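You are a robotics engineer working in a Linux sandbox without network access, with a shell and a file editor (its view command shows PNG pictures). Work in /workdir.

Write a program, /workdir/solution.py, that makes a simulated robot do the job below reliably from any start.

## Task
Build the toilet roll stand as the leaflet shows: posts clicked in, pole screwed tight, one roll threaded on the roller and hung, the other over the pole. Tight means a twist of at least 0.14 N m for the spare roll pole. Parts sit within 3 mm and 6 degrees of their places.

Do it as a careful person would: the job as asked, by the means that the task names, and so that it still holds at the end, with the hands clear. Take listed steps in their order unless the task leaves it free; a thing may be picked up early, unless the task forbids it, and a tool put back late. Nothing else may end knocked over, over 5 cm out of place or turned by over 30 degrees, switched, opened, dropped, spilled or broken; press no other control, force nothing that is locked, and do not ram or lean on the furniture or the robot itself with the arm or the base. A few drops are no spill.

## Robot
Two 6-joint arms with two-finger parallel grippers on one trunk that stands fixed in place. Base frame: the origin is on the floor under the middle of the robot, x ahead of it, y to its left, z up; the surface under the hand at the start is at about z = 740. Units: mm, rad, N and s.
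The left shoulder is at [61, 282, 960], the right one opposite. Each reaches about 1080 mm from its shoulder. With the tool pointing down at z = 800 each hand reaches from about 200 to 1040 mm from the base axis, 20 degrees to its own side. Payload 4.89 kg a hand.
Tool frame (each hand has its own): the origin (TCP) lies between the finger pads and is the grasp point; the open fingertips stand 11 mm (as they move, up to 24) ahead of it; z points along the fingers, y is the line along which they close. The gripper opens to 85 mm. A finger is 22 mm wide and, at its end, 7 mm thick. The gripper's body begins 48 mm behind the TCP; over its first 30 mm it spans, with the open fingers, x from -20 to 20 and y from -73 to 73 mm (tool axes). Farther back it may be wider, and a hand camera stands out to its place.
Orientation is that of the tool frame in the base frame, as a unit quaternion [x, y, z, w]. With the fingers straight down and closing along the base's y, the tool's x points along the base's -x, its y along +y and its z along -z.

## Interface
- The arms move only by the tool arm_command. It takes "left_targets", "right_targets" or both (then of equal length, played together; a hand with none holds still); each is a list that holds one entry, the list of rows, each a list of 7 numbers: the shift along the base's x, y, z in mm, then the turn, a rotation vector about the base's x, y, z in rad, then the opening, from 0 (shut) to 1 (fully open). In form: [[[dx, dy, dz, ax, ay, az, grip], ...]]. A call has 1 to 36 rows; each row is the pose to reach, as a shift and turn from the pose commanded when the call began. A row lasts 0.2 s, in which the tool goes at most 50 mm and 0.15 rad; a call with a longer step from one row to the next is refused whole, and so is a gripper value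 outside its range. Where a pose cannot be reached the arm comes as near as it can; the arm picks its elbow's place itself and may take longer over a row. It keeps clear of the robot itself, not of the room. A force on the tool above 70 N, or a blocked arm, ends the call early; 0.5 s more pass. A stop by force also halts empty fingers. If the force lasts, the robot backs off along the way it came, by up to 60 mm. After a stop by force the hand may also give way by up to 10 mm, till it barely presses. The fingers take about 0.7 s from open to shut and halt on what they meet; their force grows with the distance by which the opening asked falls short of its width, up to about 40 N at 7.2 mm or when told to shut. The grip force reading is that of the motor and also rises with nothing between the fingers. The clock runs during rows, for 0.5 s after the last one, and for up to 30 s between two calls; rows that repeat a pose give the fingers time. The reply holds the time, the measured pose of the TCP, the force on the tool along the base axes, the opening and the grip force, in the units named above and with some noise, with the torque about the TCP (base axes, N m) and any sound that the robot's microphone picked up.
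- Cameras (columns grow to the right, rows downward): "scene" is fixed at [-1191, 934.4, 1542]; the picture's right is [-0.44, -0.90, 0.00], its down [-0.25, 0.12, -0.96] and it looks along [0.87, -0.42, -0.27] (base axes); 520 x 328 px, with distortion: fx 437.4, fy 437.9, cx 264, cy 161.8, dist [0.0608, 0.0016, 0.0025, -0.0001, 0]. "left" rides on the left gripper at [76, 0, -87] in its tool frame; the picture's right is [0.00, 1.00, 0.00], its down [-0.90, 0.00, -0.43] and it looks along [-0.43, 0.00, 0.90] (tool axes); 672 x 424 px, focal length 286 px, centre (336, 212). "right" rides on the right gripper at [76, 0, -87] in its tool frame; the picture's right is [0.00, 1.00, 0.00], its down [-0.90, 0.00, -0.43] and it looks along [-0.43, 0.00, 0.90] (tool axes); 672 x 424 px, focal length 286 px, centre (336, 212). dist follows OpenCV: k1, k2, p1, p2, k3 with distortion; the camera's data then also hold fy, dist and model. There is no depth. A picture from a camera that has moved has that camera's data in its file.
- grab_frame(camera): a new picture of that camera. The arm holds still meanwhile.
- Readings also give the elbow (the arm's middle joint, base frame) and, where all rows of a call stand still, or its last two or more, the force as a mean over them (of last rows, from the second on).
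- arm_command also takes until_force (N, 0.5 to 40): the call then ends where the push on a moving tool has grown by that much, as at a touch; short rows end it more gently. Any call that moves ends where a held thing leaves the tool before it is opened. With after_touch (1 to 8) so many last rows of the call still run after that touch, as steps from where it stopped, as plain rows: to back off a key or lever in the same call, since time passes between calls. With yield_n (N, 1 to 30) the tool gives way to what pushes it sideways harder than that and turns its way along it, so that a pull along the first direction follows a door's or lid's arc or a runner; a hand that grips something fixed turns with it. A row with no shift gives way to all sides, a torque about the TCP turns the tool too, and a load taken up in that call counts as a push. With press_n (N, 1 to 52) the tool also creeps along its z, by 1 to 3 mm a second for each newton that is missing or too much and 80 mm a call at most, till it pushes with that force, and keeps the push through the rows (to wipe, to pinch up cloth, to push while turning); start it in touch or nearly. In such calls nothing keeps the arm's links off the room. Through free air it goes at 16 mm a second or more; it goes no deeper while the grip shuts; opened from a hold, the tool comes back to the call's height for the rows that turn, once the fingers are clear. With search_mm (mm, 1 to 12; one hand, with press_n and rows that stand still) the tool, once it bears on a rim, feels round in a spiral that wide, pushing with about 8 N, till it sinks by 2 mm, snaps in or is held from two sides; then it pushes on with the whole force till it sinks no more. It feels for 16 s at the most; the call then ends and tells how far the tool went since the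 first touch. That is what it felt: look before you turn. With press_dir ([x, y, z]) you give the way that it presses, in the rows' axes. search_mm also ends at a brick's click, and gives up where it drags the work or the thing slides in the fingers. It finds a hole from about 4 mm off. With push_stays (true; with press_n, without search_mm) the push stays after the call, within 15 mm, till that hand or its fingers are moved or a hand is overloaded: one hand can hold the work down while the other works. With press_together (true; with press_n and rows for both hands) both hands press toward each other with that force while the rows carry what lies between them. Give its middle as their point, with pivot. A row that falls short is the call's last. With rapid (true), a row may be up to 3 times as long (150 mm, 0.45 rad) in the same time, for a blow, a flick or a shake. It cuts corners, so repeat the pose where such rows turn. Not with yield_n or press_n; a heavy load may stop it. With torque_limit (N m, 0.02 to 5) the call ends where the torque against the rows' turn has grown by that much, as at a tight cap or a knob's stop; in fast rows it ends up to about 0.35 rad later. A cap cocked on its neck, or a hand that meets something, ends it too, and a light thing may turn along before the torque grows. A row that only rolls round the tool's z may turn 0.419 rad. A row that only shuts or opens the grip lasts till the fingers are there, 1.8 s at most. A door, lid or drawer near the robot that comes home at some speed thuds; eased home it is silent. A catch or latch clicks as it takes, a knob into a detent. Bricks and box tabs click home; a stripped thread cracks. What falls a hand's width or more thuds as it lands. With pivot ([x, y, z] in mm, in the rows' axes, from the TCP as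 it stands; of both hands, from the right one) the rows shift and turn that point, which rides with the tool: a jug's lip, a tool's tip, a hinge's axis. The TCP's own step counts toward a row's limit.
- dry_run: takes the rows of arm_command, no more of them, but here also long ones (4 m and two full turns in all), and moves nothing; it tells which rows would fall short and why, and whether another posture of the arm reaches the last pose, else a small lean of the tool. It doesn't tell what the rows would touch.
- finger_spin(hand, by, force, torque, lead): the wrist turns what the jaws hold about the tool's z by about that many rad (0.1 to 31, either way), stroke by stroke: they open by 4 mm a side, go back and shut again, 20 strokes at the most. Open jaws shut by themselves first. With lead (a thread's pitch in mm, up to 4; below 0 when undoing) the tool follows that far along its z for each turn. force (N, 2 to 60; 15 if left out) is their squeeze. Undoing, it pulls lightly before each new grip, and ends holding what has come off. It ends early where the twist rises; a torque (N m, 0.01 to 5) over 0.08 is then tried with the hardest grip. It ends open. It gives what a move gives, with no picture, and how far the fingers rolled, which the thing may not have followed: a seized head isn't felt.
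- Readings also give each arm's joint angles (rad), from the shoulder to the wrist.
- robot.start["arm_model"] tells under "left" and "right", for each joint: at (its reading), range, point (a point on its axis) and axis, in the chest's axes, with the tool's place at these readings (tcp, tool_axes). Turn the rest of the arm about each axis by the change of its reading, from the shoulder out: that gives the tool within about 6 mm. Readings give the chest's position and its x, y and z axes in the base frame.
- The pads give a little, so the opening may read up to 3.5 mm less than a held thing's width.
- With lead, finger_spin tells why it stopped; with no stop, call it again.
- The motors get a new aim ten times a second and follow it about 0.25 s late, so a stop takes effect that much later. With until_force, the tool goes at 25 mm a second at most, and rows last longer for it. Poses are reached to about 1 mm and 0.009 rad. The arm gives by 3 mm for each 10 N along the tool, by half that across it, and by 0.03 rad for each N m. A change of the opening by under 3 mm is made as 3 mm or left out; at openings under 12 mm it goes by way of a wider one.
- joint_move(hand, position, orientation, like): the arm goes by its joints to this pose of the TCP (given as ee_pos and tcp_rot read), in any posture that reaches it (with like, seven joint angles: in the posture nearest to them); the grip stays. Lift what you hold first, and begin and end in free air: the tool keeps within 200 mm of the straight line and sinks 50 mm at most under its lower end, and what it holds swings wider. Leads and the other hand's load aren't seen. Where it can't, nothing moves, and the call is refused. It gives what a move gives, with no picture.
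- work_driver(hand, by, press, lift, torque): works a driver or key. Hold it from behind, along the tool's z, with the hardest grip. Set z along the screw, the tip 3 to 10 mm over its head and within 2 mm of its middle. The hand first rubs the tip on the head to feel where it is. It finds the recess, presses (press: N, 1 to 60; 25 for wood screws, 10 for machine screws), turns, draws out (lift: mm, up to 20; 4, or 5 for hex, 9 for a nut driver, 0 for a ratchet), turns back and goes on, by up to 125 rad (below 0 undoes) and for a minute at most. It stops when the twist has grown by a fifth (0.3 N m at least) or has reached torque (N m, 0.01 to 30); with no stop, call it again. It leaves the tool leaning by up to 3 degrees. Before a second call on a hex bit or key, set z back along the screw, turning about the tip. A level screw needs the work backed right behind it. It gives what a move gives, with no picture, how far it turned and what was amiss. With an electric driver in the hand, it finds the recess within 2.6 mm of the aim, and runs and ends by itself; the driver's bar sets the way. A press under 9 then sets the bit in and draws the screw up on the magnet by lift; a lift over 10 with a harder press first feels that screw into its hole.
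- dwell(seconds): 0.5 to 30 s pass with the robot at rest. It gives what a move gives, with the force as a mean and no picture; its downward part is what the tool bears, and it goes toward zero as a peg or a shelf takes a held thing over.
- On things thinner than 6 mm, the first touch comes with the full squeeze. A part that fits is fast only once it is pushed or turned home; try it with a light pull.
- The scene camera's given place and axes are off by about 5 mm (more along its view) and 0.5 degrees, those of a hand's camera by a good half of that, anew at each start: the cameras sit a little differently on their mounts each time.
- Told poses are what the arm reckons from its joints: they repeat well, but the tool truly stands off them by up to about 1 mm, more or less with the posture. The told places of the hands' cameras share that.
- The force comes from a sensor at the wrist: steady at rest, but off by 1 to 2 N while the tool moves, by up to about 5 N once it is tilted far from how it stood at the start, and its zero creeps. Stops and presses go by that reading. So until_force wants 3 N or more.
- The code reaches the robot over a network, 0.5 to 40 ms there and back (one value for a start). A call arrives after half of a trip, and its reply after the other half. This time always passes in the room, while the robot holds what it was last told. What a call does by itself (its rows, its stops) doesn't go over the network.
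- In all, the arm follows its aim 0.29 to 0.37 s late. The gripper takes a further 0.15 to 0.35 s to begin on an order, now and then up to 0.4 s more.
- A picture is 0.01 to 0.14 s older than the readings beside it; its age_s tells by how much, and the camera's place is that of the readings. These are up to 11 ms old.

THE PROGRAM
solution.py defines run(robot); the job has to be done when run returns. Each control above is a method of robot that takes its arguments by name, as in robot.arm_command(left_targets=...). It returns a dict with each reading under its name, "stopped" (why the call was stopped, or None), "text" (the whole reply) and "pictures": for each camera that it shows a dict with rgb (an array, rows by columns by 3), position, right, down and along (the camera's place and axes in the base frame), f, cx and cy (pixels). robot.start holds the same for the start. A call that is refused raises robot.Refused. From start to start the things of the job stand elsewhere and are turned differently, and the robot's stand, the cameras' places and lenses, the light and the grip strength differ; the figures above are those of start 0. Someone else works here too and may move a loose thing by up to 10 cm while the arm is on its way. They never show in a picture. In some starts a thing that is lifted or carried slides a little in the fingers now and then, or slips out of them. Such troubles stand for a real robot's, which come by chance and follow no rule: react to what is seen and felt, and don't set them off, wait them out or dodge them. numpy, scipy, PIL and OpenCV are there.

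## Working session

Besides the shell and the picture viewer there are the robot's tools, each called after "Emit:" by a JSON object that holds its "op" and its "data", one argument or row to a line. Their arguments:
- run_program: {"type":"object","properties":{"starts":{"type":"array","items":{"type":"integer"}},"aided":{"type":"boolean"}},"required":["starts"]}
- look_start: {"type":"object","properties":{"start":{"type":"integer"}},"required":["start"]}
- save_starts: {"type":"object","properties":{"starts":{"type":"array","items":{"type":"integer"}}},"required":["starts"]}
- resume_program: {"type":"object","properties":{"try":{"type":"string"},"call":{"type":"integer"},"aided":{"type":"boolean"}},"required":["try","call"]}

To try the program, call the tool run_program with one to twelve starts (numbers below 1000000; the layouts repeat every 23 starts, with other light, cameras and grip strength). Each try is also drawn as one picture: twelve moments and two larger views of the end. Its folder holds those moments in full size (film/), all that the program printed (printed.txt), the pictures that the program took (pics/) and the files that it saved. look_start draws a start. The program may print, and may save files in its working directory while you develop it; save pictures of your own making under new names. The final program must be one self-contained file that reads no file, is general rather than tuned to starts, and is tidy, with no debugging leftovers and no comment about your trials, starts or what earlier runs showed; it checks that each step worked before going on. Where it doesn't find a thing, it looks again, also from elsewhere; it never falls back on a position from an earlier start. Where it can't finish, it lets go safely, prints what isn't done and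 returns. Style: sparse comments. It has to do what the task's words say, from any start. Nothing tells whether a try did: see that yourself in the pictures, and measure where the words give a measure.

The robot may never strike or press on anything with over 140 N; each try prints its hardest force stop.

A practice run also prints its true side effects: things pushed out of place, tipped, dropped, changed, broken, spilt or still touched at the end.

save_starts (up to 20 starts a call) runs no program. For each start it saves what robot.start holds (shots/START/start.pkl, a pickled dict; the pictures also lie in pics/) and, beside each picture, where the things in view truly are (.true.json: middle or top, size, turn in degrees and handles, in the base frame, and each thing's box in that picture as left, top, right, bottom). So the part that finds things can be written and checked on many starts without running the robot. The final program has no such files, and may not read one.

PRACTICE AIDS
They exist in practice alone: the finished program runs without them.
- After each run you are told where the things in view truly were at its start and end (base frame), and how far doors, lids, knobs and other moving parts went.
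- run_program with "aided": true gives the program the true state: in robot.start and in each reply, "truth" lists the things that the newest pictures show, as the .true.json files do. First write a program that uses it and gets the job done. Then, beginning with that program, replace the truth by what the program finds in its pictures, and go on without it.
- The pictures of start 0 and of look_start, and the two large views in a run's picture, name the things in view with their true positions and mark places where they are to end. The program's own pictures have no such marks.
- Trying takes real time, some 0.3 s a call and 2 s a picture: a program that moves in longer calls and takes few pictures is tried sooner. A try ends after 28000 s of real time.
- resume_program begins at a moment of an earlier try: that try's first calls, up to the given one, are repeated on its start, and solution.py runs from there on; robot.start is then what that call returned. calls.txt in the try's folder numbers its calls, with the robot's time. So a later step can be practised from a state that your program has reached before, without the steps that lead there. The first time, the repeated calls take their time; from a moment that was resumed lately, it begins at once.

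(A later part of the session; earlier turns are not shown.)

```bash
cd /workdir && cat src/d_job.py
```

```text
# ---------------------------------------------------------------- moving, looking, handling

# parts: each held thing with its pose in the tool frame. origin: the tool's pose where it took them up.
Hold = namedtuple('Hold', 'hand width parts origin')
CAMERA_AT = np.array([76.0, 0.0, -87.0])
ANY = Plan(None, None, None, 0.0)


def parked(hand):
    return pose([400, 520 * SIDE[hand], 1080], frame(-Z, -X))


class Mover:
    """Moves the hands, and what they hold, among the things on the table."""

    def __init__(self, robot):
        self.arms = Arms(robot)
        self.cameras = {hand: Camera() for hand in SIDE}
        self.things, self.close_ups = [], []
        self.hold = self.table = None

    @property
    def base(self):
        return self.all('base')[0]

    def all(self, kind):
        return [thing for thing in self.things if thing.kind == kind]

    def loose(self, kind):
        return [thing for thing in self.all(kind) if not thing.fitted]

    def others(self, *parts):
        parts += tuple(self.hold.parts) if self.hold else ()
        return [thing for thing in self.things if thing not in parts]

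    def on_table(self, point, margin):
        return all(lo + margin < point[k] < hi - margin for k, (lo, hi) in enumerate(self.table))

    def load(self, hand):
        if self.hold and self.hold.hand == hand:
            return np.vstack([to_world(T, part.skin) for part, T in self.hold.parts.items()])
        return None

    def track(self):
        """Follows the held parts and notices when they are gone."""
        if self.hold:
            hand, width, parts, _ = self.hold
            for part, T in parts.items():
                part.T = self.arms.tool(hand) @ T
            if self.arms.width(hand) < width - 5 or 'left the tool' in (self.arms.reading['stopped'] or ''):
                self.hold = None
                for part in parts:
                    part.lost = True
                raise Setback(f'the {next(iter(parts)).kind} slipped out of the fingers')

    def move(self, hand, goal, step=30.0, **options):
        stopped = self.arms.move(hand, goal, step, **options)
        self.track()
        if stopped and not options.get('until_force'):
            raise Setback(f'the {hand} arm was {stopped}')
        return stopped

    def shift(self, hand, way, step=30.0, **options):
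        return self.move(hand, shifted(self.arms.tool(hand), way), step, **options)

    def go(self, hand, goal, opening=None):
        """Travels to the goal on a free path, with the other arm out of the way."""
        other = 'left' if hand == 'right' else 'right'
        if gap(goal, parked(hand))[0] > 1 and gap(self.arms.tool(other), parked(other))[0] > 30:
            self.go(other, parked(other))
        load = self.load(hand)
        width = max(self.arms.width(hand), opening or 0)
        legs = route(hand, self.arms.tool(hand), goal, width, self.others(), load)
        if legs is None:
            raise Setback(f'no free path for the {hand} arm')
        for stop, winding in legs:
            self.move(hand, stop, 42.0 if load is None else 24.0, winding=winding)
        if opening is not None:
            self.arms.fingers(hand, opening)
        if not close(self.arms.tool(hand), goal, 2.5, 0.02):
            self.move(hand, goal)


class Finder(Mover):
    """Keeps the places of the things up to date with the hands' cameras."""

    def look(self, hand):
        self.arms.stay(hand)
        self.track()
        picture = self.arms.robot.grab_frame(camera=hand)['pictures'][hand]
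        return View(picture, self.arms.tool(hand), self.cameras[hand], self.arms.width(hand))

    def look_at(self, point, distance, slant, hands=SIDE, seen=(), spin=None):
        """A view of the point from about `slant` off the vertical, with the wrist turned to about `spin`."""
        turns = np.array([leaning(0 * Z, Z, way, tilt * DEG, 85, ahead)[:3, :3]
                          for tilt in (0, 15, 30, 45) for way in around(16) for ahead in (False, True)])
        rays = turns @ unit(np.array([-0.25, 0, 0.97]))
        poses = np.array([pose(point - distance * ray - R @ CAMERA_AT, R) for R, ray in zip(turns, rays)])
        ranked = []
        for hand in hands:
            slack, spins, _ = posture(hand, poses)
            costs = strain(slack) / 4 + abs(np.arccos(-rays[:, 2]) - slant)
            costs += abs(spins) / 8 if spin is None else abs(spins - spin)
            costs += np.linalg.norm(poses[:, :3, 3] - self.arms.tool(hand)[:3, 3], axis=1) / 2000
            ranked += [(cost, hand, i) for i, cost in enumerate(costs) if np.isfinite(cost)]
        screens = [thing for thing in self.others(*seen) if thing.kind != 'base']
        for margin, (_, hand, i) in itertools.product((25, 2, -np.inf), sorted(ranked)):
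            sight = point - np.linspace(20, distance, 16)[:, None] * rays[i]
            if distance_to(sight, screens).min() > margin and clearance(hand, poses[i:i + 1], 85, self.things)[0] > 20:
                self.go(hand, poses[i], 85)
                return self.look(hand)
        if distance > 500:
            raise Setback('there is no place to look from')
        return self.look_at(point, distance + 100, slant, hands, seen, spin)

    def look_closely(self, part, spot):
        slants = (0.35, 0.8) if part.kind == 'pole' else (0.0, 0.65)
        self.close_ups = [self.look_at(spot, 200 + min(part.size, 100), slant, seen=(part,)) for slant in slants]
        return self.close_ups

    def sweep(self, again=False):
        """Views of the whole table."""
        views = []
        for hand, ys in (('left', (380, 60)), ('right', (-540, -220))):
            for x, z, tilt, y in ((640, 1060, 5, ys[0]), (830, 1040, 20, ys[0]), (830, 1040, 20, ys[1]),
                                  (640, 1060, 5, ys[1])):
                at = np.array([x, y, z]) + again * np.array([40, 130 * SIDE[hand], 20])
                self.go(hand, pose(at, turn(-(tilt + 8 * again) * DEG * Y) @ frame(-Z, -X)), 85)
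                views.append(self.look(hand))
        return views

    def collect(self, kinds, views):
        """Adds the things of these kinds to the known ones; looks again if parts are missing."""
        for kind in kinds:
            count, needed = PARTS.get(kind, 1), kind in PARTS or kind == 'base'
            for again in (False, True):
                views += self.sweep(again) if again else []
                for thing in detect(kind, views, self.things, self.table, [kind in ('post', 'roller')], count + 2):
                    if len(self.all(kind)) < count and thing.support > 0.28 and apart(thing, self.things):
                        self.things.append(thing)
                if len(self.all(kind)) == count or not needed:
                    break
            else:
                raise Setback(f'a {kind} is nowhere to be seen')

    def survey(self):
        """Finds the table and all on it, and calibrates the cameras on the large things."""
        self.things, views = [], self.sweep()
        for camera in self.cameras.values():
            camera.learn([view for view in views if view.source is camera])
        self.table = find_table(views)
        self.collect(('roll', 'base', 'leaflet', 'pole'), views)
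        for hand, (spin, slant, distance) in itertools.product(
                ('right', 'left'), ((0, 0.6, 260), (1.7, 0.2, 300), (-1.7, 0.2, 300))):
            point = self.base.at + 70 * unit((shoulder(hand) - self.base.at) * [1, 1, 0])
            views.append(self.look_at(point, distance, slant, [hand], spin=spin))
        calibrate(self.all('roll') + [self.base], views)
        self.things = self.all('roll') + self.all('leaflet')
        self.collect(('base', 'pole', 'rack', 'rosette', 'post', 'roller', 'rest'), views)
        roller = self.all('roller')[0]
        cradle = Thing('rest', resting('rest', roller.at[:2], roller.yaw))
        if not self.all('rest') and self.refit(cradle, self.look_closely(roller, roller.at), 6):
            self.things.append(cradle)

    def place(self, thing, T):
        """Notes a thing's new pose; what is fitted to the base goes along with it."""
        for part in self.things:
            if part.fitted and thing.kind == 'base':
                part.T = T @ np.linalg.inv(thing.T) @ part.T
        thing.T = T

    def inspect(self, part):
        """Finds the part: where it is thought to be, near there, or anywhere on the table."""
        others, reach = self.others(part), part.size + 125
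        attitudes = (False, True) if part.kind in ('rosette', 'pole', 'roll') else (part.kind != 'base',)

        def guesses():
            yield Thing(part.kind, part.T)
            for again in (False, True):
                found = detect(part.kind, self.sweep(again), others, self.table, attitudes, 4)
                yield from [thing for i, thing in enumerate(found) if apart(thing, others + found[:i])][:3]

        for guess in guesses():
            for _ in range(3):
                spot = guess.middle
                area = [(spot[k] - reach, spot[k] + reach) for k in (0, 1)]
                guess = detect(part.kind, self.look_closely(part, spot), others, area, attitudes, 2, guess)[0]
                if guess.support < SURE[part.kind] - 0.1:
                    break
                if np.linalg.norm((guess.middle - spot)[:2]) < 35:
                    if guess.support < SURE[part.kind]:
                        break
                    self.place(part, guess.T)
                    part.leaning = guess.leaning
                    return
        raise Setback(f'a {part.kind} is nowhere to be seen')

    def sighted(self, thing, views, play):
        """The thing's pose, if the views show it within about `play` of where it is thought to be."""
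        twin, others = Thing(thing.kind, thing.T), [other for other in self.things if other is not thing]
        return twin.T if fit(twin, views, others, sliding(twin, play, 0.1)) > SURE[thing.kind] - 0.05 else None

    def refit(self, thing, views, play):
        T = self.sighted(thing, views, play)
        if T is not None:
            self.place(thing, T)
        return T is not None

    def unmoved(self, thing, view):
        T = self.sighted(thing, [view], 5)
        return T is not None and gap(T, thing.T)[0] < 5

    def confirm(self, part, hand):
        """Whether a last look shows the part where the close look found it."""
        view = self.look(hand)
        return self.unmoved(part, view) and self.refit(part, self.close_ups + [view], 2)


class Handler(Finder):
    """Takes parts up and sets them down."""

    def pick(self, part, plan):
        """Takes the part and lifts it; False if a last look shows that the plan no longer fits."""
        hand, grip, planned = plan.hand, plan.grip, part.T
        self.go(hand, backed(grip_pose(part.T, grip), STAND_OFF), grip.opening)
        if not self.confirm(part, hand):
            self.inspect(part)
            if np.linalg.norm(part.at - planned[:3, 3]) > 4 or abs(part.axis @ planned[:3, 2]) < 0.99:
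                return False
            self.place(part, shifted(planned, part.at - planned[:3, 3]))
            self.go(hand, backed(grip_pose(part.T, grip), STAND_OFF), grip.opening)
        tool = grip_pose(part.T, grip)
        self.move(hand, backed(tool, 45))
        self.move(hand, tool, 4.0, until_force=5)
        if gap(self.arms.tool(hand), tool)[0] < 2.5:
            width = self.arms.fingers(hand, 0)
            if abs(width - grip.width) < 4:
                self.hold, part.lost = Hold(hand, width, {part: np.linalg.inv(grip.G)}, tool), False
                self.shift(hand, LIFT * Z, 8.0)
                return True
        part.lost = True
        self.let_go(hand, grip.opening)
        raise Setback(f'the fingers missed the {part.kind}')

    def let_go(self, hand, opening=None):
        self.track()
        opening = opening or self.hold.width + 14
        self.hold = None
        self.arms.fingers(hand, opening)
        self.move(hand, backed(self.arms.tool(hand), RETREAT), 12.0)

    def tool_for(self, part, T):
        return T @ np.linalg.inv(self.hold.parts[part])

    def lower(self, part, goal, free, force=4.0, beyond=4.0):
        """Lowers the held part, slowly from `free` above the goal, till it touches; returns its height then."""
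        hand, tool = self.hold.hand, self.tool_for(part, goal)
        if not self.move(hand, shifted(tool, free * Z), 4.0, until_force=force + 2):
            self.move(hand, shifted(tool, -beyond * Z), 1.5, until_force=force)
        return part.at[2] - goal[2, 3]

    def put_down(self, part, goal):
        self.go(self.hold.hand, shifted(self.tool_for(part, goal), LIFT * Z))
        self.lower(part, goal, 15, beyond=15.0)
        self.let_go(self.hold.hand)
        part.T, part.leaning, part.put_back = goal, False, False

    def free_places(self, part, toppled):
        """Resting poses on the bare table, the handiest first."""
        (x0, x1), (y0, y1) = self.table
        model = Thing(part.kind, resting(part.kind, (0, 0), 0, toppled))
        reach = np.linalg.norm(model.surface[:, :2], axis=1).max()
        edge = reach + (60 if model.lying and part.kind == 'roll' else 20)
        spots = grid((x0 + edge, x1 - edge), (y0 + edge, y1 - edge), TABLE + 8, 30).reshape(-1, 3)
        room = distance_to(spots, self.others(part), 200) - reach
        radius = np.min([np.linalg.norm((spots - shoulder(hand))[:, :2], axis=1) for hand in SIDE], axis=0)
        order = np.argsort(np.linalg.norm(spots - part.at, axis=1) / 4 + abs(radius - 730) / 2 - np.minimum(room, 70) * 2)
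        taken = []
        for spot in spots[order][room[order] > 12]:
            if all(np.linalg.norm(spot - other) > 55 for other in taken):
                taken.append(spot)
                yield [resting(part.kind, spot[:2], yaw, toppled) for yaw in np.arange(12 if model.lying else 1) * np.pi / 6]

    def plan_staging(self, part, rate, toppled, ignoring=()):
        """A move of the part to a free place for which `rate` has a plan."""
        grips, others = moving_grips(part), self.others(part, *ignoring)
        for places in itertools.islice(self.free_places(part, toppled), 20):
            plans = [(rate(Thing(part.kind, T)), T) for T in places]
            best = None
            for onward, T in sorted((pair for pair in plans if pair[0]), key=lambda pair: pair[0].cost)[:4]:
                plan = plan_move(part, grips, set_downs(part, T), LIFT, others)
                if plan and (not best or plan.cost + onward.cost < best.cost):
                    best = plan._replace(cost=plan.cost + onward.cost)
            if best:
                return best
        return None

    def stage(self, part, rate, toppled):
        """Sets the part down where `rate` has a plan for it; else moves a neighbour away or rakes the part out."""
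        def away(thing):
            return np.linalg.norm(thing.at - part.at) > 280 and ANY

        mover, plan = part, self.plan_staging(part, rate, toppled)
< truncated lines 306-523 >
... < 6:
                return self.release(part, goal, 38)
            self.shift(plan.hand, 6 * Z, 6.0)
        raise Setback('the post does not enter its socket')

    def wiggle(self, part):
        """Turns the held part to and fro about the vertical under a light push, so that its peg finds the slot."""
        hand, tool = self.hold.hand, self.arms.tool(self.hold.hand)
        angles = np.interp(np.arange(1, 25), (0, 6, 18, 24), (0, 10, -10, 0)) * DEG
        self.arms.play(hand, np.array([turned(tool, a * Z, part.at) for a in angles]), press_n=5, press_dir=[0, 0, -1])
        self.track()

    def click_post(self, x):
        """Presses on both prongs with the fingertips till the snap is heard."""
        if 'snap' in self.arms.heard:
            return
        top, options = shifted(seat(self.base.T, 'post', x), 51 * Z), []
        for tilt, sense, ahead in itertools.product(np.array([0, 15, 30, 42]) * DEG, (1, -1), (False, True)):
            way = sense * top[:3, 0]
            tool = leaning(top[:3, 3] - (0 if tilt else 11) * way, Z, way, tilt, 13, ahead)
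            poses = np.array([shifted(tool, d * Z) for d in (5, 25)])
            for hand in SIDE:
                cost = strain(posture(hand, poses)[0].min()) + 2 * tilt + 0.3 * ahead
                if np.isfinite(cost) and clearance(hand, poses, 13, self.things).min() > 3:
                    options.append((cost, hand, tool))
        if not options:
            raise Setback('there is no way to press on the post')
        _, hand, tool = min(options, key=lambda option: option[0])
        self.go(hand, shifted(tool, 25 * Z), 13)
        self.move(hand, shifted(tool, -5 * Z), 2.0, until_force=5)
        for force in (20, 30, 40, 52):
            self.arms.stay(hand, 8, press_n=force, press_dir=[0, 0, -1])
            if 'snap' in self.arms.heard:
                break
        self.shift(hand, 45 * Z, 8.0)
        if 'snap' not in self.arms.heard:
            raise Setback('the post did not click')

    def set_pole(self):
        part, plan = self.fetch(self.loose('pole'), lambda part, others: plan_move(
            part, pole_grips(part), alike('pole', seat(self.base.T, 'pole')), 45, others))
        origin = self.hold.origin
        for rack in self.all('rack'):
            if rack.distance(part.at - LIFT * Z) < 5:
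                self.hold = self.hold._replace(origin=shifted(origin, (rack.at - part.at) * [0.5, 0.5, 0]))
        goal = self.hover(part, plan.goal, 45)
        self.feel_foot(part, shifted(goal, 24 * self.base.T[:3, 1]))
        for offset in RINGS:
            if self.lower(part, shifted(goal, offset), STUD_TOP + 6) < 9:
                self.arms.fingers(plan.hand, self.hold.width + 6)
                return self.release(part, shifted(goal, 5 * Z), 50)
            self.shift(plan.hand, 5 * Z, 5.0)
        raise Setback('the pole does not go onto its stud')

    def feel_foot(self, part, T):
        """Stands the held part on the base at T, to learn how far it has slid in the fingers."""
        hand = self.hold.hand
        self.move(hand, shifted(self.tool_for(part, T), 45 * Z), 8.0)
        slid = self.lower(part, T, 8)
        self.hold.parts[part] = np.linalg.inv(self.arms.tool(hand)) @ shifted(part.T, -slid * Z)
        self.shift(hand, 28 * Z, 8.0)

    def screw_pole(self):
        pole = self.all('pole')[0]
        hand = min(SIDE, key=lambda hand: np.linalg.norm(pole.at - shoulder(hand)))
        tool = pose(pole.at + BALL_GRIP * Z, frame(-Z, shoulder(hand) - pole.at))
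        self.go(hand, backed(tool, 40), 60)
        self.move(hand, tool, 4.0, until_force=5)
        tight = False
        for _ in range(5):
            self.arms.call('finger_spin', hand=hand, by=12.5, force=30, torque=0.25, lead=1.25)
            tight = 'rose to the torque' in self.arms.reading['text']
            if tight:
                break
        self.arms.asked[hand] = 0
        self.let_go(hand, 50)
        if not tight:
            raise Setback('the pole does not tighten')
        views = self.look_closely(pole, pole.middle)
        self.refit(self.base, views, 2.5)
        twin = Thing('pole', seat(self.base.T, 'pole'))
        fit(twin, views, self.others(pole), np.eye(6)[:3] * [[1], [1], [5]])
        pole.T = shifted(seat(self.base.T, 'pole'), (twin.at[2] - BASE_TOP) * Z)
        if pole.at[2] > BASE_TOP + 3:
            raise Setback('the pole is not screwed home')

    def threading(self, hand, grip, roll, others):
        """The cost and the tool's poses before and after the roller has gone through the lying roll; or None."""
        options = []
        for sense in (1, -1):
            end = pose(roll.at + Z, frame(sense * roll.axis, Z)) @ grip.G
            inward = unit((roll.at - end[:3, 3]) * [1, 1, 0])
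            end = shifted(end, -ROLL_SHORT * inward)
            poses = np.array([shifted(end, -d * inward) for d in (0, 45, 90, 135)] + [shifted(end, 35 * Z)])
            load = to_world(np.linalg.inv(grip.G), SKINS['roller'])
            cost = strain(posture(hand, poses)[0].min())
            safe = self.on_table(roll.at + 130 * inward, 80)
            if safe and np.isfinite(cost) and clearance(hand, poses, grip.width, others, load).min() > 8:
                options.append((cost, poses[3], end))
        return min(options, key=lambda option: option[0], default=None)

    def lay_roll(self, roller, goals):
        """Lays a roll on its side where a hand that can hang the roller can also thread it."""
        grip = roller_grips()[0]
        hands = [hand for hand in SIDE if (posture(hand, shifted(goals[[0, 24]] @ grip.G, 70 * Z))[0] > 0.05).any()]
        roll = min(self.loose('roll'), key=lambda roll: (not roll.lying, roll.at[0]))

        def threadable(moved):
            ways = [self.threading(hand, grip, moved, self.others(roll, roller)) for hand in hands]
            return min((ANY._replace(cost=way[0]) for way in ways if way), key=lambda plan: plan.cost, default=None)

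        for _ in range(5):
            self.inspect(roll)
            if roll.lying and not roll.leaning and threadable(roll):
                return roll
            self.stage(roll, threadable, True)
        raise Setback('no roll could be laid on its side')

    def thread(self, roll, before, end):
        """Passes the held roller through the lying roll and lifts both."""
        hand = self.hold.hand
        self.go(hand, before)
        self.move(hand, end, 4.0, until_force=5)
        self.hold.parts[roll] = np.linalg.inv(shifted(self.arms.tool(hand), 8 * Z)) @ roll.T
        self.shift(hand, 35 * Z, 5.0)

    def unthread(self, roll, before, end):
        hand = self.hold.hand
        self.shift(hand, 20 * Z, 5.0)
        self.go(hand, shifted(end, 35 * Z))
        self.move(hand, end, 3.0, until_force=5)
        del self.hold.parts[roll]
        roll.lost = True
        self.move(hand, before, 5.0)

    def lower_into_forks(self, roller, roll, goal):
        """The roll passes between the posts first; then the roller is moved along to its own place."""
        hand = self.hold.hand
        if not self.unmoved(roll, self.look(hand)):
            raise Setback('the roll is not on the roller')
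        inward = unit((goal[:3, 3] - self.tool_for(roller, goal)[:3, 3]) * [1, 1, 0])
        goal = shifted(self.hover(roller, shifted(goal, -ROLL_SHORT * inward), 68), ROLL_SHORT * inward)
        self.move(hand, shifted(self.tool_for(roller, goal), 9 * Z - ROLL_SHORT * inward), 3.0, until_force=4)
        for offset in (0, -2.5, 2.5, -5) if roller.at[2] < goal[2, 3] + 12 else ():
            if self.lower(roller, shifted(goal, offset * inward), 9, force=3, beyond=0) < 2.6:
                self.let_go(hand, 36)
                roller.T, roll.T = seat(self.base.T, 'roller'), shifted(seat(self.base.T, 'hung'), ROLL_SHORT * inward)
                return
            self.shift(hand, 5 * Z, 5.0)
        raise Setback('the roller does not go between the forks')

    def hang_roll(self):
        roller = self.all('roller')[0]
        goals = alike('roller', shifted(seat(self.base.T, 'roller'), ROLLER_RELEASE * Z))
        roll = self.lay_roll(roller, goals)
        _, plan = self.fetch([roller], lambda part, others: plan_move(
            part, roller_grips(), goals, 70, others,
            extra=lambda hand, grip: self.threading(hand, grip, roll, self.others(roll, roller))))
        _, before, end = self.threading(plan.hand, plan.grip, roll, self.others(roll))
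        self.thread(roll, before, end)
        try:
            self.lower_into_forks(roller, roll, plan.goal)
        except Setback:
            if self.hold:
                self.unthread(roll, before, end)
            raise
        if not self.refit(roll, self.look_closely(roll, roll.at), 6):
            roll.lost = roller.lost = True
            raise Setback('the roll does not hang in the forks')
        roller.fitted = roll.fitted = True

    def fit_spare(self):
        pole = self.all('pole')[0]
        goals = alike('roll', shifted(seat(self.base.T, 'pole'), SPARE_RELEASE * Z))
        roll, plan = self.fetch(self.loose('roll'), lambda part, others: plan_move(
            part, roll_grips(SHALLOW), goals, 95, [thing for thing in others if thing is not pole]))
        goal = self.hover(roll, plan.goal, 95)
        for offset in RINGS[:7]:
            self.move(plan.hand, shifted(self.tool_for(roll, goal), 95 * Z + 3 * offset), 8.0)
            self.move(plan.hand, shifted(self.tool_for(roll, goal), 3 * offset), 4.0, until_force=4)
            if roll.at[2] < goal[2, 3] + 20:
                break
            self.shift(plan.hand, 8 * Z, 8.0)
        else:
            raise Setback('the spare roll does not go over the pole')
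        self.let_go(plan.hand)
        roll.T = seat(self.base.T, 'spare')
        if not self.refit(roll, self.look_closely(roll, roll.at), 11):
            roll.lost = True
            raise Setback('the spare roll did not stay over the pole')
        roll.fitted = True

    def centre(self, kind, tolerance=1.1):
        roll = min(self.all('roll'), key=lambda roll: np.linalg.norm(roll.at - seat(self.base.T, kind)[:3, 3]))
        for attempt in range(7):
            hands = sorted(SIDE, key=lambda hand: np.linalg.norm(self.arms.tool(hand)[:3, 3] - roll.at))
            views = [self.look_at(roll.at, 270, slant, [hand], (roll,))
                     for hand, slant in ((hands[0], 0.5), (hands[0], 0.0), (hands[1], 0.0))]
            if not (self.refit(self.base, views, 2.5) and self.refit(roll, views, 9)):
                raise Setback(f'the {kind} roll is not at its place')
            miss = (seat(self.base.T, kind)[:3, 3] - roll.at) * [1, 1, 0]
            if kind == 'hung':
                miss = self.base.T[:3, 0] * (miss @ self.base.T[:3, 0])
            if np.linalg.norm(miss) < tolerance + 0.2 * attempt:
                return
            self.nudge(roll, miss)
        raise Setback(f'the {kind} roll is not in the middle')

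    def pushes(self, roll, miss):
        """Yields cost, hand and the tool's poses for pushing the roll by `miss` with the side of the shut fingers."""
        way = unit(miss)
        target, points = Thing('roll', shifted(roll.T, miss)), hand_balls(0)[0]
        for tilt, sense, ahead in itertools.product((0, 12, 24, 34), (1, -1), (False, True)):
            height = BASE_TOP + (111 if roll.lying else 62 - 1.2 * tilt if sense > 0 else 62 + tilt)
            tool = leaning([*(target.at - 100 * way)[:2], height], Z, sense * way, tilt * DEG, 0, ahead)
            fingers = to_world(tool, np.vstack([spaced(points[i], points[i] - 40 * Z, 1.0) for i in (0, 20)]))
            for _ in range(12):
                advance = target.distance(fingers).min()
                tool, fingers = shifted(tool, advance * way), fingers + advance * way
            start = shifted(tool, -miss - 6 * way)
            poses = np.array([tool, start, backed(start, 45)])
            for hand in SIDE:
                cost = strain(posture(hand, poses)[0].min()) + tilt * DEG * (1 if sense > 0 else 3)
                if (np.isfinite(cost) and clearance(hand, poses, 0, self.others(roll)).min() > 3
                        and clearance(hand, poses[1:], 0, [roll]).min() > 2.5):
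                    yield cost, hand, poses

    def nudge(self, roll, miss):
        """Pushes the roll by `miss`, or, where there is no room for that, by as much of it as can be done."""
        for angle in np.array([0, 15, -15, 30, -30, 45, -45, 60, -60][:1 if roll.lying else None]) * DEG:
            share = np.cos(angle) * turn(angle * Z) @ miss
            options = list(self.pushes(roll, share))
            if options:
                break
        else:
            raise Setback('there is no way to push the roll')
        _, hand, (tool, start, above) = min(options, key=lambda option: option[0])
        self.go(hand, above, 0)
        self.move(hand, start, 4.0, until_force=5)
        self.move(hand, tool, 1.0, until_force=6)
        roll.T = shifted(roll.T, share)
        self.move(hand, start, 5.0)
        self.move(hand, above, 12.0)

    def steps(self):
        yield 'finding the parts', self.survey
        yield 'drawing the base within reach', self.bring_base_near
        sockets = sorted(SOCKETS, key=lambda x: -seat(self.base.T, 'post', x)[0, 3])
        for x in sockets:
            yield 'a rosette', functools.partial(self.fit_rosette, x)
        for x in sockets:
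            yield 'a post', functools.partial(self.set_post, x)
            yield 'clicking a post in', functools.partial(self.click_post, x)
        yield 'the pole', self.set_pole
        yield 'tightening the pole', self.screw_pole
        yield 'the hung roll', self.hang_roll
        yield 'centring the hung roll', functools.partial(self.centre, 'hung')
        yield 'the spare roll', self.fit_spare
        yield 'centring the spare roll', functools.partial(self.centre, 'spare')
        yield 'the last check', functools.partial(self.centre, 'hung', 2.0)

    def persist(self, step):
        """Tries a step till it works; returns the last setback if it doesn't."""
        setback = None
        for _ in range(10):
            try:
                if setback:
                    self.recover()
                step()
                return None
            except Setback as why:
                setback = why
                self.report(why)
        return setback

    def report(self, why):
        print(f'Trying again: {why}.')

    def build(self):
        for name, step in self.steps():
            setback = self.persist(step)
            if setback:
                print(f'Not done: {name} and all that follows, as {setback}.')
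                self.persist(self.clear_hands)
                break
        else:
            print('The stand is built.')
        for hand in SIDE:
            self.persist(lambda: self.go(hand, parked(hand)))


def run(robot):
    Job(robot).build()
```

```bash
cd /workdir && sed -n 300,530p src/d_job.py
```

```text
    def stage(self, part, rate, toppled):
        """Sets the part down where `rate` has a plan for it; else moves a neighbour away or rakes the part out."""
        def away(thing):
            return np.linalg.norm(thing.at - part.at) > 280 and ANY

        mover, plan = part, self.plan_staging(part, rate, toppled)
        near = [thing for thing in self.others(part) if thing.kind in PARTS and not thing.fitted and not away(thing)]
        if not plan and near and self.plan_staging(part, rate, toppled, near):
            for mover in sorted(near, key=lambda thing: distance_to(part.surface, [thing], 300).min()):
                if self.plan_staging(mover, away, mover.lying):
                    self.inspect(mover)
                    plan = self.plan_staging(mover, away, mover.lying)
                    break
        if not plan:
            self.rake(part)
        elif self.pick(mover, plan):
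            self.put_down(mover, plan.goal)

    def rakes(self, part):
        """Yields cost, hand and the tool's poses for drawing a low part along with the shut fingertips."""
        station, radius = {'rosette': (8, 8), 'post': (14, 8), 'pole': (105, 12), 'roller': (20, BARREL)}[part.kind]
        top, others = part.at + station * part.axis + radius * Z, self.others(part)
        ways = [sign * unit(np.cross(Z, part.axis)) for sign in (1, -1)] if part.lying else around(12)
        for way, distance in itertools.product(ways, (60, 30)):
            end = part.middle + distance * way
            room = [distance_to(part.surface + share * distance * way, others, 30).min() for share in (0.5, 1)]
            if min(room) < -1 or not self.on_table(end, 60):
                continue
            remote = min(np.linalg.norm(end - shoulder(hand)) for hand in SIDE)
            shapes = np.array(list(itertools.product((0, 0.4, -0.4, 0.8, -0.8), np.array([0, 25, 40, 52, 62]) * DEG,
                                                     (0, 1), (4, 9), range(6, 45, 4))))
            starts = np.array([leaning(top - behind * way - depth * Z, Z, turn(skew * Z) @ -way, tilt, 0, ahead)
                               for skew, tilt, ahead, depth, behind in shapes])
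            ends = shifted(starts, (distance + shapes[:, 4:] - 6) * way)
            for hand in SIDE:
                costs = strain(np.minimum(posture(hand, starts)[0], posture(hand, shifted(starts, 40 * Z))[0]))
                costs += abs(shapes) @ [1, 0.5, 0, -0.1, 0.03] + remote / 40 - room[1] / 15
                for i in np.argsort(costs)[:np.isfinite(costs).sum()]:
                    poses = np.array([shifted(starts[i], 40 * Z), starts[i], ends[i], shifted(ends[i], 40 * Z)])
                    if clearance(hand, poses[:2], 0, [part]).min() > 0.5 and clearance(hand, poses, 0, others).min() > 1.5:
                        yield costs[i], hand, poses
                        break

    def rake(self, part):
        low = part.kind == 'rosette' or (part.kind != 'roll' and part.lying)
        options = list(self.rakes(part)) if low else []
        if not options:
            raise Setback(f'there is no way to take the {part.kind}')
        _, hand, (above, start, end, _) = min(options, key=lambda option: option[0])
        self.go(hand, above, 0)
        self.move(hand, start, 3.0, until_force=5)
        self.shift(hand, (end - start)[:3, 3], 4.0, until_force=15)
        part.T = shifted(part.T, (self.arms.tool(hand) - start)[:3, 3] * [0.7, 0.7, 0])
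        self.shift(hand, 40 * Z, 8.0)

    def fetch(self, parts, planner):
        """Takes one of the parts in a grip for which the planner has a goal; returns the part and its plan."""
        def direct(part):
            touching = distance_to(part.surface, self.others(part)).min() < 2
            askew = touching or part.leaning or part.put_back or part.middle[2] > TABLE + 14
            return None if askew and part.kind in ('post', 'roller') else planner(part, self.others(part))

        def ease(part):
            plan = direct(part)
            return not part.lost, plan.cost if plan else 100 + part.at[0]

        part = min(parts, key=ease)
        for _ in range(8):
            self.inspect(part)
            plan = direct(part)
            if not plan:
                self.stage(part, lambda moved: planner(moved, self.others(part)), part.lying and part.kind != 'roll')
            elif self.pick(part, plan):
                return part, plan
        raise Setback(f'the {part.kind} could not be taken')

    def clear_hands(self):
        """Puts back what is held, and draws the hands away from the work."""
        if self.hold:
            hand, _, parts, origin = self.hold
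            self.shift(hand, 15 * Z, 5.0)
            part = next(iter(parts))
            self.put_down(part, origin @ parts[part])
            part.put_back = True
        for hand in SIDE:
            if self.arms.tool(hand)[2, 3] < 1000:
                self.arms.fingers(hand, max(self.arms.width(hand) + 12, 36))
                for _ in range(2):
                    if not self.arms.move(hand, backed(self.arms.tool(hand), 40), 8.0):
                        break

    def recover(self):
        self.clear_hands()
        strays = [part for part in self.things if part.lost]
        for part in strays:
            part.T = propped(Thing(part.kind, part.T), []).T
        for part in sorted(strays, key=lambda part: -part.size):
            self.inspect(part)


# ---------------------------------------------------------------- the job

SPARE_RELEASE = POLE_HEIGHT + 3 + 14 - ROLL_HALF
BALL_GRIP = 147.0
SHALLOW = ((0, 14), (22, 14))
ROLLER_RELEASE, ROLL_SHORT = 20.0, 8.0
RINGS = [0 * X] + [radius * way for radius, count in ((1.8, 6), (3.8, 10)) for way in around(count)]


def seat(base, kind, x=0.0):
    """Where a part belongs on the base."""
    middle = sum(SOCKETS) / 2
    return base @ {'rosette': pose([x, 0, 0]), 'post': pose([x, 0, POST_SEAT]), 'pole': pose([STUD, 0, 0]),
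                   'roller': pose([middle, 0, ROLLER_SEAT], frame(X, Z)),
                   'hung': pose([middle, 0, ROLLER_SEAT + BARREL - CORE], frame(X, Z)),
                   'spare': pose([STUD, 0, ROLL_HALF])}[kind]


def within_reach(base):
    """Whether the arms can do every step with the base at this pose."""
    standing = Thing('pole', pose())
    steps = [('rosette', rosette_grips()[::6], seat(base, 'rosette', x), 35) for x in SOCKETS]
    steps += [('post', post_grips(), seat(base, 'post', x), 35) for x in SOCKETS]
    steps += [('pole', pole_grips(standing)[:1], seat(base, 'pole'), 40),
              ('roller', roller_grips(), seat(base, 'roller'), 90),
              ('roll', roll_grips(SHALLOW)[::5], shifted(seat(base, 'pole'), SPARE_RELEASE * Z), 95)]
    for kind, grips, goal, rise in steps:
        places = (alike(kind, goal)[:, None] @ np.array([grip.G for grip in grips])).reshape(-1, 4, 4)
        places = places[(abs(places[:, 2, 1]) < 0.12) & (places[:, 2, 2] < -0.3)]
        if not any((np.minimum(posture(hand, places)[0], posture(hand, shifted(places, rise * Z))[0]) > 0.12).any()
                   for hand in SIDE):
            return False
    return True


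class Job(Handler):
    def hover(self, part, goal, rise):
        """Brings the held part over its goal on the base; returns the goal as a look from there gives it."""
        base, relative = self.base, np.linalg.inv(self.base.T) @ goal
        self.go(self.hold.hand, shifted(self.tool_for(part, goal), rise * Z))
        seen = self.sighted(base, [self.look(self.hold.hand)], 2.5)
        if seen is None or gap(seen @ relative, goal)[0] > 4:
            base.lost = True
            raise Setback('the base is not where it was')
        self.place(base, moved(base.T, np.r_[seen[:3, 3] - base.at, rotvec(seen[:3, :3] @ base.T[:3, :3].T)] / 2, base.at))
        return base.T @ relative

    def release(self, part, T, opening=None):
        """Lets the part go at its place, and makes sure that it stays there."""
        hand = self.hold.hand
        self.let_go(hand, opening)
        part.T = T
        if not self.refit(part, [self.look(hand)], 3) and not self.refit(part, self.look_closely(part, part.middle), 3):
            part.lost = True
            raise Setback(f'the {part.kind} did not stay in its place')
        part.T, part.fitted, part.leaning = T, True, False

    def bring_base_near(self):
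        base = self.base
        for _ in range(5):
            if within_reach(base.T):
                return
            ways = [sign * base.T[:3, k] for k in (0, 1) for sign in (1, -1)]
            pulls = [(distance + 8, way) for distance in range(5, 160, 5) for way in ways if way[0] < 0.3]
            distance, way = next(((d, w) for d, w in pulls if within_reach(shifted(base.T, (d - 8) * w))), (0, X))
            if not distance:
                break
            path = [Thing('base', shifted(base.T, d * way)) for d in spaced(0, distance, 30)]

            def room(thing):
                return distance_to(thing.surface, path).min()

            blocking = [thing for thing in self.things if thing.kind in PARTS and room(thing) < 4]
            if blocking:
                self.inspect(blocking[0])
                self.stage(blocking[0], lambda moved: room(moved) > 30 and ANY, blocking[0].lying)
            else:
                self.drag_base(way, distance)
        raise Setback('the base is out of reach')

    def drag_base(self, way, distance):
        base, options = self.base, []
        for x, tilt, k, sense, ahead in itertools.product(SOCKETS, (0, 20, 35), (0, 1), (1, -1), (False, True)):
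            toward, width = sense * base.T[:3, k], (20, 16)[k]
            corner = to_world(base.T, np.array([[x, 0, 3.0]]))[0] - lead(tilt * DEG, 12) * toward
            tool = leaning(corner, Z, toward, tilt * DEG, width, ahead)
            poses = np.array([tool, backed(tool, STAND_OFF), shifted(tool, distance * way)])
            for hand in SIDE:
                cost = strain(posture(hand, poses)[0].min()) + tilt * DEG + 2 * abs(toward @ way) + (x < -50) * 3
                if np.isfinite(cost) and clearance(hand, poses, 40, self.others(base)).min() > 5:
                    options.append((cost, hand, width, np.linalg.inv(base.T) @ tool))
        if not options:
            raise Setback('there is no way to take hold of the base')
        _, hand, width, G = min(options, key=lambda option: option[0])
        self.go(hand, backed(base.T @ G, STAND_OFF), 40)
        if self.refit(base, [self.look(hand)], 2.5):
            self.move(hand, backed(base.T @ G, 30))
            self.move(hand, base.T @ G, 4.0, until_force=5)
            if abs(self.arms.fingers(hand, 0) - width) < 4:
                self.arms.shift(hand, distance * way, 5.0, until_force=35)
                base.T = shifted(base.T, (self.arms.tool(hand) - base.T @ G)[:3, 3] * [1, 1, 0])
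            self.let_go(hand, 40)
        self.inspect(base)

    def fit_rosette(self, x):
        part, plan = self.fetch(self.loose('rosette'), lambda part, others: plan_move(
            part, rosette_grips(), alike('rosette', seat(self.base.T, 'rosette', x)), 35, others))
        goal = self.hover(part, plan.goal, 35)
        for offset in RINGS:
            if self.lower(part, shifted(goal, offset), SOCKET_TOP + 5) < 9:
                return self.release(part, goal)
            self.shift(plan.hand, 5 * Z, 5.0)
        raise Setback('the rosette does not go over its socket')

    def set_post(self, x):
        part, plan = self.fetch(self.loose('post'), lambda part, others: plan_move(
            part, post_grips(), alike('post', seat(self.base.T, 'post', x)), 35, others))
        goal = self.hover(part, plan.goal, 35)
        self.arms.heard = ''
        for offset in ((0, 0), (2.2, 0), (-2.2, 0), (0, 1.8), (0, -1.8), (4.4, 0), (-4.4, 0)):
            aim = shifted(goal, goal[:3, :2] @ offset)
            if self.lower(part, aim, 22, force=8) > 6:
                self.wiggle(part)
            if part.at[2] - goal[2, 3] < 6:
                return self.release(part, goal, 38)
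            self.shift(plan.hand, 6 * Z, 6.0)
        raise Setback('the post does not enter its socket')

    def wiggle(self, part):
        """Turns the held part to and fro about the vertical under a light push, so that its peg finds the slot."""
        hand, tool = self.hold.hand, self.arms.tool(self.hold.hand)
```

```bash
cd /workdir && cat src/b_arms.py src/dev.py
```

```text
# ---------------------------------------------------------------- driving the arms

class Arms:
    def __init__(self, robot):
        self.robot, self.reading = robot, robot.start
        self.asked = {hand: 85.0 for hand in SIDE}
        self.heard = ''

    def tool(self, hand):
        return pose(self.reading[hand + '_ee_pos'], Rotation.from_quat(self.reading[hand + '_tcp_rot']).as_matrix())

    def width(self, hand):
        return float(np.clip(self.reading[hand + '_grip_width'], 0, 85))

    def force(self, hand):
        return np.array(self.reading[hand + '_contact_force'], float)

    def call(self, name, **arguments):
        try:
            self.reading = getattr(self.robot, name)(**arguments)
        except self.robot.Refused as refusal:
            raise Setback(f'a move was refused ({refusal})')
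        self.heard += ' '.join(row for row in self.reading['text'].split('\n') if row.startswith('heard'))
        return self.reading['stopped']

    def play(self, hand, poses, **options):
        """Goes through the poses; returns why it stopped early, if it did."""
        while len(poses):
            now = self.tool(hand)
            poses = np.concatenate([line(now, poses[0], 46, 0.135), poses[1:]])
            turns = rotvec(poses[:35, :3, :3] @ now[:3, :3].T)
            count = int(np.argmax(np.r_[np.linalg.norm(turns, axis=1) > 2.3, True]))
            rows = np.c_[poses[:count, :3, 3] - now[:3, 3], turns[:count], np.full(count, self.asked[hand] / 85)]
            poses = poses[count:]
            stopped = self.call('arm_command', **{hand + '_targets': [rows.tolist()]}, **options)
            if stopped:
                return stopped
        return None

    def move(self, hand, goal, step=30.0, winding=0, **options):
        return self.play(hand, line(self.tool(hand), goal, step, 0.11, winding), **options)

    def shift(self, hand, way, step=30.0, **options):
        return self.move(hand, shifted(self.tool(hand), way), step, **options)

    def stay(self, hand, rows=1, **options):
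        return self.play(hand, np.tile(self.tool(hand), (rows, 1, 1)), **options)

    def fingers(self, hand, opening):
        opening = min(opening, 85.0)
        if opening != self.asked[hand]:
            self.asked[hand] = opening
            self.stay(hand)
        return self.width(hand)


import pickle, traceback
np.set_printoptions(precision=1, suppress=True, linewidth=170)
KIND={'stand base':'base','post rosette':'rosette','cradle post':'post','spare roll pole':'pole','stand roller':'roller','fresh toilet roll':'roll'}
DROP=0
RESUME=None
class Dev(Job):
    last=[]; count=0; tag=''; truth=[]; part=None; fuse=None; drops=0
    def note(s,t):
        with open('log.txt','a') as f: print(f"{s.arms.reading['time_s']:6.1f}",t,file=f)
    def report(s,why):
        s.note(f'SETBACK {why}'); print(f"{s.arms.reading['time_s']:.0f}",str(why)[:50])
    def look(s,hand):
        s.arms.stay(hand); s.track()
        r=s.arms.robot.grab_frame(camera=hand); p=r['pictures'][hand]; s.truth=r.get('truth') or []; s.count+=1
        s.last=s.truth+[t for t in s.last if t['name'] in('post rosette','cradle post') and t['centre'][2]>765][:40]
        part=s.part if s.part in s.things else None
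        pickle.dump(dict(p,tag=s.tag,hand=hand,truth=s.truth,tool=s.arms.tool(hand),width=s.arms.width(hand),things=[(t.kind,t.T,t.fitted) for t in s.things],
            cams={h:(c.mount,c.wood) for h,c in s.cameras.items()},table=s.table,
            part=s.things.index(part) if part else None,held=[s.things.index(t) for t in s.hold.parts] if s.hold else []),open(f'{s.count:03d}_{s.tag}_{part.kind if part else ""}.pkl','wb'))
        return View(p,s.arms.tool(hand),s.cameras[hand],s.arms.width(hand))
    def err(s,part):
        c=[t for t in s.truth if KIND.get(t['name'])==part.kind]
        if not c: return ''
        t=min(c,key=lambda t:np.linalg.norm(part.middle-t['centre'])); d=part.middle-t['centre']
        return f" err {d} yaw {t['yaw']} tilt {t['tilt']}"+(' BIGERR' if np.linalg.norm(d)>4 else '')
    def survey(s):
        s.tag='survey'; super().survey(); s.note(' '.join(f'{t.kind}{t.at}{t.support:.2f}' for t in s.things))
    def inspect(s,part):
        s.tag,s.part='inspect',part; old=part.middle; super().inspect(part)
        s.note(f'inspect #{s.count} {part.kind} {part.middle} ax {part.axis[2]:.2f} lean {part.leaning} moved {np.linalg.norm(part.middle-old):.1f}'+s.err(part))
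    def sighted(s,thing,views,play):
        twin=Thing(thing.kind,thing.T); sup=fit(twin,views,[o for o in s.things if o is not thing],sliding(twin,play,0.1))
        r=super().sighted(thing,views,play)
        s.note(f'   refit #{s.count} {thing.kind} x{len(views)} {sup:.2f} by {twin.at-thing.at}'+s.err(twin)+('' if r is not None else ' NOTSEEN')); return r
    def screw_pole(s):
        try: super().screw_pole()
        finally: s.note(f"   pole foot {s.all('pole')[0].at[2]-BASE_TOP:.1f}")
    def track(s):
        st=s.arms.reading['stopped']
        if st and 'as much as was asked' not in st and 'twist' not in st: s.note('STOP '+st)
        if 'reach' in s.arms.reading['text'] or 'heard' in s.arms.reading['text']: s.note([l for l in s.arms.reading['text'].split('\n') if 'reach' in l or 'heard' in l])
        super().track()
    def pick(s,part,plan):
        t=grip_pose(part.T,plan.grip); p=plan.goal@plan.grip.G; s.tag,s.part='confirm',part
        s.note(f"PICK {part.kind} {part.at} {plan.hand} tilt {np.degrees(np.arccos(min(1,-t[2,2]))):.0f}/{np.degrees(np.arccos(min(1,-p[2,2]))):.0f} tw {plan.grip.twist/DEG:.0f} -> {plan.goal[:3,3]}")
        r=super().pick(part,plan); s.tag='held'
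        if r: s.note(f'   width {s.hold.width} for {plan.grip.width:.1f}')
        if r and DROP:
            if not s.drops: s.rng=np.random.default_rng(int(abs(s.base.at[1])*10)); s.drops=1
            s.fuse=s.rng.uniform(1,9) if s.rng.random()<DROP and not getattr(part,'dropped',0) else None
        return r
    def move(s,hand,goal,step=30.0,**options):
        if s.hold and s.fuse is not None and not options.get('until_force'):
            poses=line(s.arms.tool(hand),goal,step,0.11,options.get('winding',0)); n=int(s.fuse/0.25)
            if len(poses)>n:
                s.fuse=None; s.arms.play(hand,poses[:n+1]); s.track(); part=next(iter(s.hold.parts)); part.dropped=1
                s.note(f'DROP {part.kind} at {part.middle}'); s.arms.fingers(hand,s.hold.width+25); s.arms.stay(hand,3)
                s.hold=s.hold._replace(width=999); s.track()
            s.fuse-=len(poses)*0.25+0.5
            s.fuse=max(s.fuse,0)
        return super().move(hand,goal,step,**options)
    def lower(s,part,*a,**k):
        s.fuse=None; r=super().lower(part,*a,**k); s.note(f'   lowered {part.kind} {r:.1f}'); return r
    def wiggle(s,part):
        z=part.at[2]; super().wiggle(part); s.note(f'   wiggled {part.at[2]-z:.1f}')
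    def nudge(s,roll,miss):
        s.note(f'NUDGE {miss}'); super().nudge(roll,miss)
    def steps(s):
        if not RESUME:
            yield from super().steps(); return
        st=RESUME; s.table=st['table']
        for h in SIDE: s.cameras[h].mount,s.cameras[h].wood=map(np.array,st['cams'][h]); s.arms.asked[h]=s.arms.width(h)
        for k,T,f in st['things']:
            t=Thing(k,np.array(T)); t.fitted=f; s.things.append(t)
        yield from list(super().steps())[st['step']:st['end']]
    def rake(s,part):
        s.note(f'RAKE {part.kind} {part.middle}'); super().rake(part)
    def verdict(s):
        tr=s.last
        b=[t for t in tr if t['name']=='stand base']
        if not b: return
        B=resting('base',b[0]['centre'][:2],b[0]['yaw']*DEG); B[:3,:3]=s.base.T[:3,:3]; out=''
        for n,k,xs in (('ros','rosette',SOCKETS),('post','post',SOCKETS),('pole','pole',[0]),('rlr','roller',[0]),('hung','hung',[0]),('spare','spare',[0])):
            for x in xs:
                want=Thing('roll' if k in('hung','spare') else k,seat(B,k,x)); c=[t for t in tr if KIND.get(t['name'])==want.kind]
                t=min(c,key=lambda t:np.linalg.norm(want.middle-t['centre']),default=None)
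                e=np.linalg.norm(want.middle-t['centre']) if t else 99
                out+=f' {n} {e:.1f}' if e<40 else f' {n} ?'
                if k=='post' and e<40: out+=f"/{(t['yaw']-s.base.yaw/DEG+90)%180-90:.0f}"
        s.note('END'+out); print(out)
    def persist(s,step):
        s.note(f'== {getattr(step,"func",step).__name__}'); return super().persist(step)

def run(robot):
    job=Dev(robot)
    try: job.build(); job.verdict()
    except Exception: print(traceback.format_exc()[-600:])
```

Emit:
{"op": "resume_program", "data": {
  "try": "021_start65",
  "call": 224,
  "aided": true
}}

```text
start 65: the program ran to its end; ended at 744 s after 133 calls; force stops 0; side effects: none; picture: runs/022_start65/film.png
truly, at the start (base frame, mm): stand base middle [820.0, -166.0, 759.0], turned 170.0 degrees; post rosette middle [778.0, -3.0, 748.0], turned 7.0 degrees; post rosette middle [633.0, 211.0, 748.0], turned 41.0 degrees; stand roller middle [809.0, -564.0, 751.0], turned -34.0 degrees; fresh toilet roll middle [858.0, -351.0, 791.0], turned 101.0 degrees; fresh toilet roll middle [1015.0, -677.0, 791.0], turned 2.0 degrees; cradle post middle [780.0, 279.0, 751.0], turned -57.0 degrees; cradle post middle [1017.0, -18.0, 751.0], turned 14.0 degrees; spare roll pole middle [880.0, 60.0, 837.0], turned -90.0 degrees
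truly, at the end (base frame, mm): stand base middle [820.0, -166.0, 759.0], turned 170.0 degrees; post rosette middle [956.0, -189.0, 768.0], turned -15.0 degrees; post rosette middle [822.0, -167.0, 768.0], turned -41.0 degrees; stand roller middle [809.0, -564.0, 751.0], turned -34.0 degrees; fresh toilet roll middle [858.0, -351.0, 791.0], turned 101.0 degrees; fresh toilet roll middle [1015.0, -677.0, 791.0], turned 2.0 degrees; cradle post middle [956.0, -190.0, 813.0], turned 170.0 degrees; cradle post middle [1084.0, -75.0, 752.0], turned -90.0 degrees; spare roll pole middle [880.0, 60.0, 837.0], turned -90.0 degrees
443 there is no way to take the post
475 there is no way to take the post
506 there is no way to take the post
538 there is no way to take the post
570 there is no way to take the post
601 there is no way to take the post
633 there is no way to take the post
665 there is no way to take the post
697 there is no way to take the post
730 there is no way to take the post
Not done: a post and all that follows, as there is no way to take the post.
 ros 0.4 ros 0.7 post 0.6/-0 post ? pole ? rlr ? hung ? spare ?
```

```bash
cd /workdir && cat runs/022_start65/log.txt | head -20; ls runs/022_start65 | head -30; cat tools/t15.py; cat tools/vl.py
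```

```text
 418.4 == set_post
 443.1 inspect #2 post [1084.6  -73.7  751.3] ax -0.10 lean False moved 0.2 err [ 0.6  1.3 -0.7] yaw -90.0 tilt 96
 443.1 RAKE post [1084.6  -73.7  751.3]
 443.1 SETBACK there is no way to take the post
 474.6 inspect #4 post [1084.9  -73.9  751.3] ax -0.10 lean False moved 0.4 err [ 0.9  1.1 -0.7] yaw -90.0 tilt 96
 474.6 RAKE post [1084.9  -73.9  751.3]
 474.6 SETBACK there is no way to take the post
 506.1 inspect #6 post [1084.8  -73.9  751.3] ax -0.10 lean False moved 0.1 err [ 0.8  1.1 -0.7] yaw -90.0 tilt 96
 506.1 RAKE post [1084.8  -73.9  751.3]
 506.1 SETBACK there is no way to take the post
 537.9 inspect #8 post [1084.7  -74.   751.3] ax -0.10 lean False moved 0.1 err [ 0.7  1.  -0.7] yaw -90.0 tilt 96
 537.9 RAKE post [1084.7  -74.   751.3]
 537.9 SETBACK there is no way to take the post
 569.6 inspect #10 post [1084.9  -73.9  751.3] ax -0.10 lean False moved 0.2 err [ 0.9  1.1 -0.7] yaw -90.0 tilt 96
 569.6 RAKE post [1084.9  -73.9  751.3]
 569.6 SETBACK there is no way to take the post
 601.2 inspect #12 post [1084.9  -73.8  751.3] ax -0.10 lean False moved 0.1 err [ 0.9  1.2 -0.7] yaw -90.0 tilt 96
 601.2 RAKE post [1084.9  -73.8  751.3]
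 601.2 SETBACK there is no way to take the post
 632.9 inspect #14 post [1084.7  -73.8  751.3] ax -0.10 lean False moved 0.2 err [ 0.7  1.2 -0.7] yaw -90.0 tilt 96
001_inspect_post.pkl
002_inspect_post.pkl
003_inspect_post.pkl
004_inspect_post.pkl
005_inspect_post.pkl
006_inspect_post.pkl
007_inspect_post.pkl
008_inspect_post.pkl
009_inspect_post.pkl
010_inspect_post.pkl
011_inspect_post.pkl
012_inspect_post.pkl
013_inspect_post.pkl
014_inspect_post.pkl
015_inspect_post.pkl
016_inspect_post.pkl
017_inspect_post.pkl
018_inspect_post.pkl
019_inspect_post.pkl
020_inspect_post.pkl
calls.txt
film
film.png
log.txt
pics
printed.txt
solution.py
# overlay of believed things on views: run n n ...
exec(open('/workdir/tools/vl.py').read())
ims=[];lab=[]
for a in sys.argv[1:]:
    if not a.isdigit(): run='/workdir/runs/'+a; continue
    v=load2(run,f'{int(a):03d}*')[0][0]; th=[t for t in things_of(v) if t.kind!='leaflet']
    os_=[Outline(t,v,[x for x in th if x is not t]) for t in th]
    ims.append(draw(v,os_,1,box=(0,0,672,424))); lab.append(v.name+' '+v.hand)
sheet(ims,2,labels=lab)
import sys, glob, pickle, time, numpy as np, cv2
np.set_printoptions(precision=2,suppress=True,linewidth=170)
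FILES=('a_geom.py','b_arms.py','c_vision.py')
exec(compile(''.join(open('/workdir/src/'+f).read() for f in FILES),'sol','exec'))
KIND={'stand base':'base','post rosette':'rosette','cradle post':'post','spare roll pole':'pole','stand roller':'roller','fresh toilet roll':'roll'}
RUNS=sorted(glob.glob('/workdir/runs/01[45]_start*'))
def load(run,pat='*',mounts=None):
    mounts=mounts or {h:Camera() for h in SIDE}; out=[]
    for f in sorted(glob.glob(f'{run}/{pat}.pkl')):
        p=pickle.load(open(f,'rb')); v=View(p,p['tool'],mounts[p['hand']],p['width']); v.p=p; v.name=f.split('/')[-1][:-4]; v.hand=p['hand']; out.append(v)
    return out,mounts
def things_of(v):
    out=[]
    for k,T,f in v.p['things']: t=Thing(k,T); t.fitted=f; out.append(t)
    return out
def draw(v,outlines,sc=3,pad=12,box=None):
    px=np.vstack([o.pixels for o in outlines])
    if box is None:
        lo=np.maximum(px.min(0)-pad,0).astype(int); hi=np.minimum(px.max(0)+pad,[672,424]).astype(int)
    else: lo,hi=np.array(box[:2]),np.array(box[2:])
    im=v.p['rgb'][lo[1]:hi[1],lo[0]:hi[0],::-1]
    im=np.clip(im*(110/np.mean(im)),0,255).astype(np.uint8)
    im=cv2.resize(im,None,fx=sc,fy=sc,interpolation=cv2.INTER_CUBIC)
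    for q in (px-lo+0.5)*sc-0.5: cv2.circle(im,tuple(np.int32(q*16)),14,(255,255,0),-1,cv2.LINE_AA,4)
    return im[::-1,::-1].copy()
def sheet(ims,cols,out='/workdir/v/a.png',labels=None):
    h=max(i.shape[0] for i in ims); w=max(i.shape[1] for i in ims)
    ims=[cv2.copyMakeBorder(i,0,h-i.shape[0],0,w-i.shape[1],cv2.BORDER_CONSTANT) for i in ims]
    for i,l in zip(ims,labels or []): cv2.putText(i,str(l),(4,14),0,0.45,(0,255,255),1)
    while len(ims)%cols: ims.append(np.zeros_like(ims[0]))
    cv2.imwrite(out,np.vstack([np.hstack(ims[i:i+cols]) for i in range(0,len(ims),cols)]))

def cams(run):
    d=pickle.load(open(run+'/cams.pk','rb')); m={h:Camera() for h in SIDE}
    for h in SIDE: m[h].mount,m[h].wood=d[h]
    return m
def save_cams(run,m): pickle.dump({h:(m[h].mount,m[h].wood) for h in SIDE},open(run+'/cams.pk','wb'))

def load2(run,pat='*'):
    """views with the cameras as they were at the end of the run"""
    last=pickle.load(open(sorted(glob.glob(run+'/*.pkl'))[-1],'rb')); m={h:Camera() for h in SIDE}
    for h in SIDE: m[h].mount,m[h].wood=last['cams'][h]
    return load(run,pat,m)
def true_things(views):
    out={}
    for v in views:
        for t in v.p['truth']:
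            if t['name'] in KIND:
                k=KIND[t['name']]; c=np.array(t['centre'],float)
                if k in('base','roll','rosette','pole'):
                    out[k,tuple(c)]=Thing(k,resting(k,c[:2],t['yaw']*DEG,False,TABLE+20*(k=='pole')))
    return list(out.values())
def mount_str(c): return f'{c.mount[:3,3]} {rotvec(c.mount[:3,:3])/DEG}'
```

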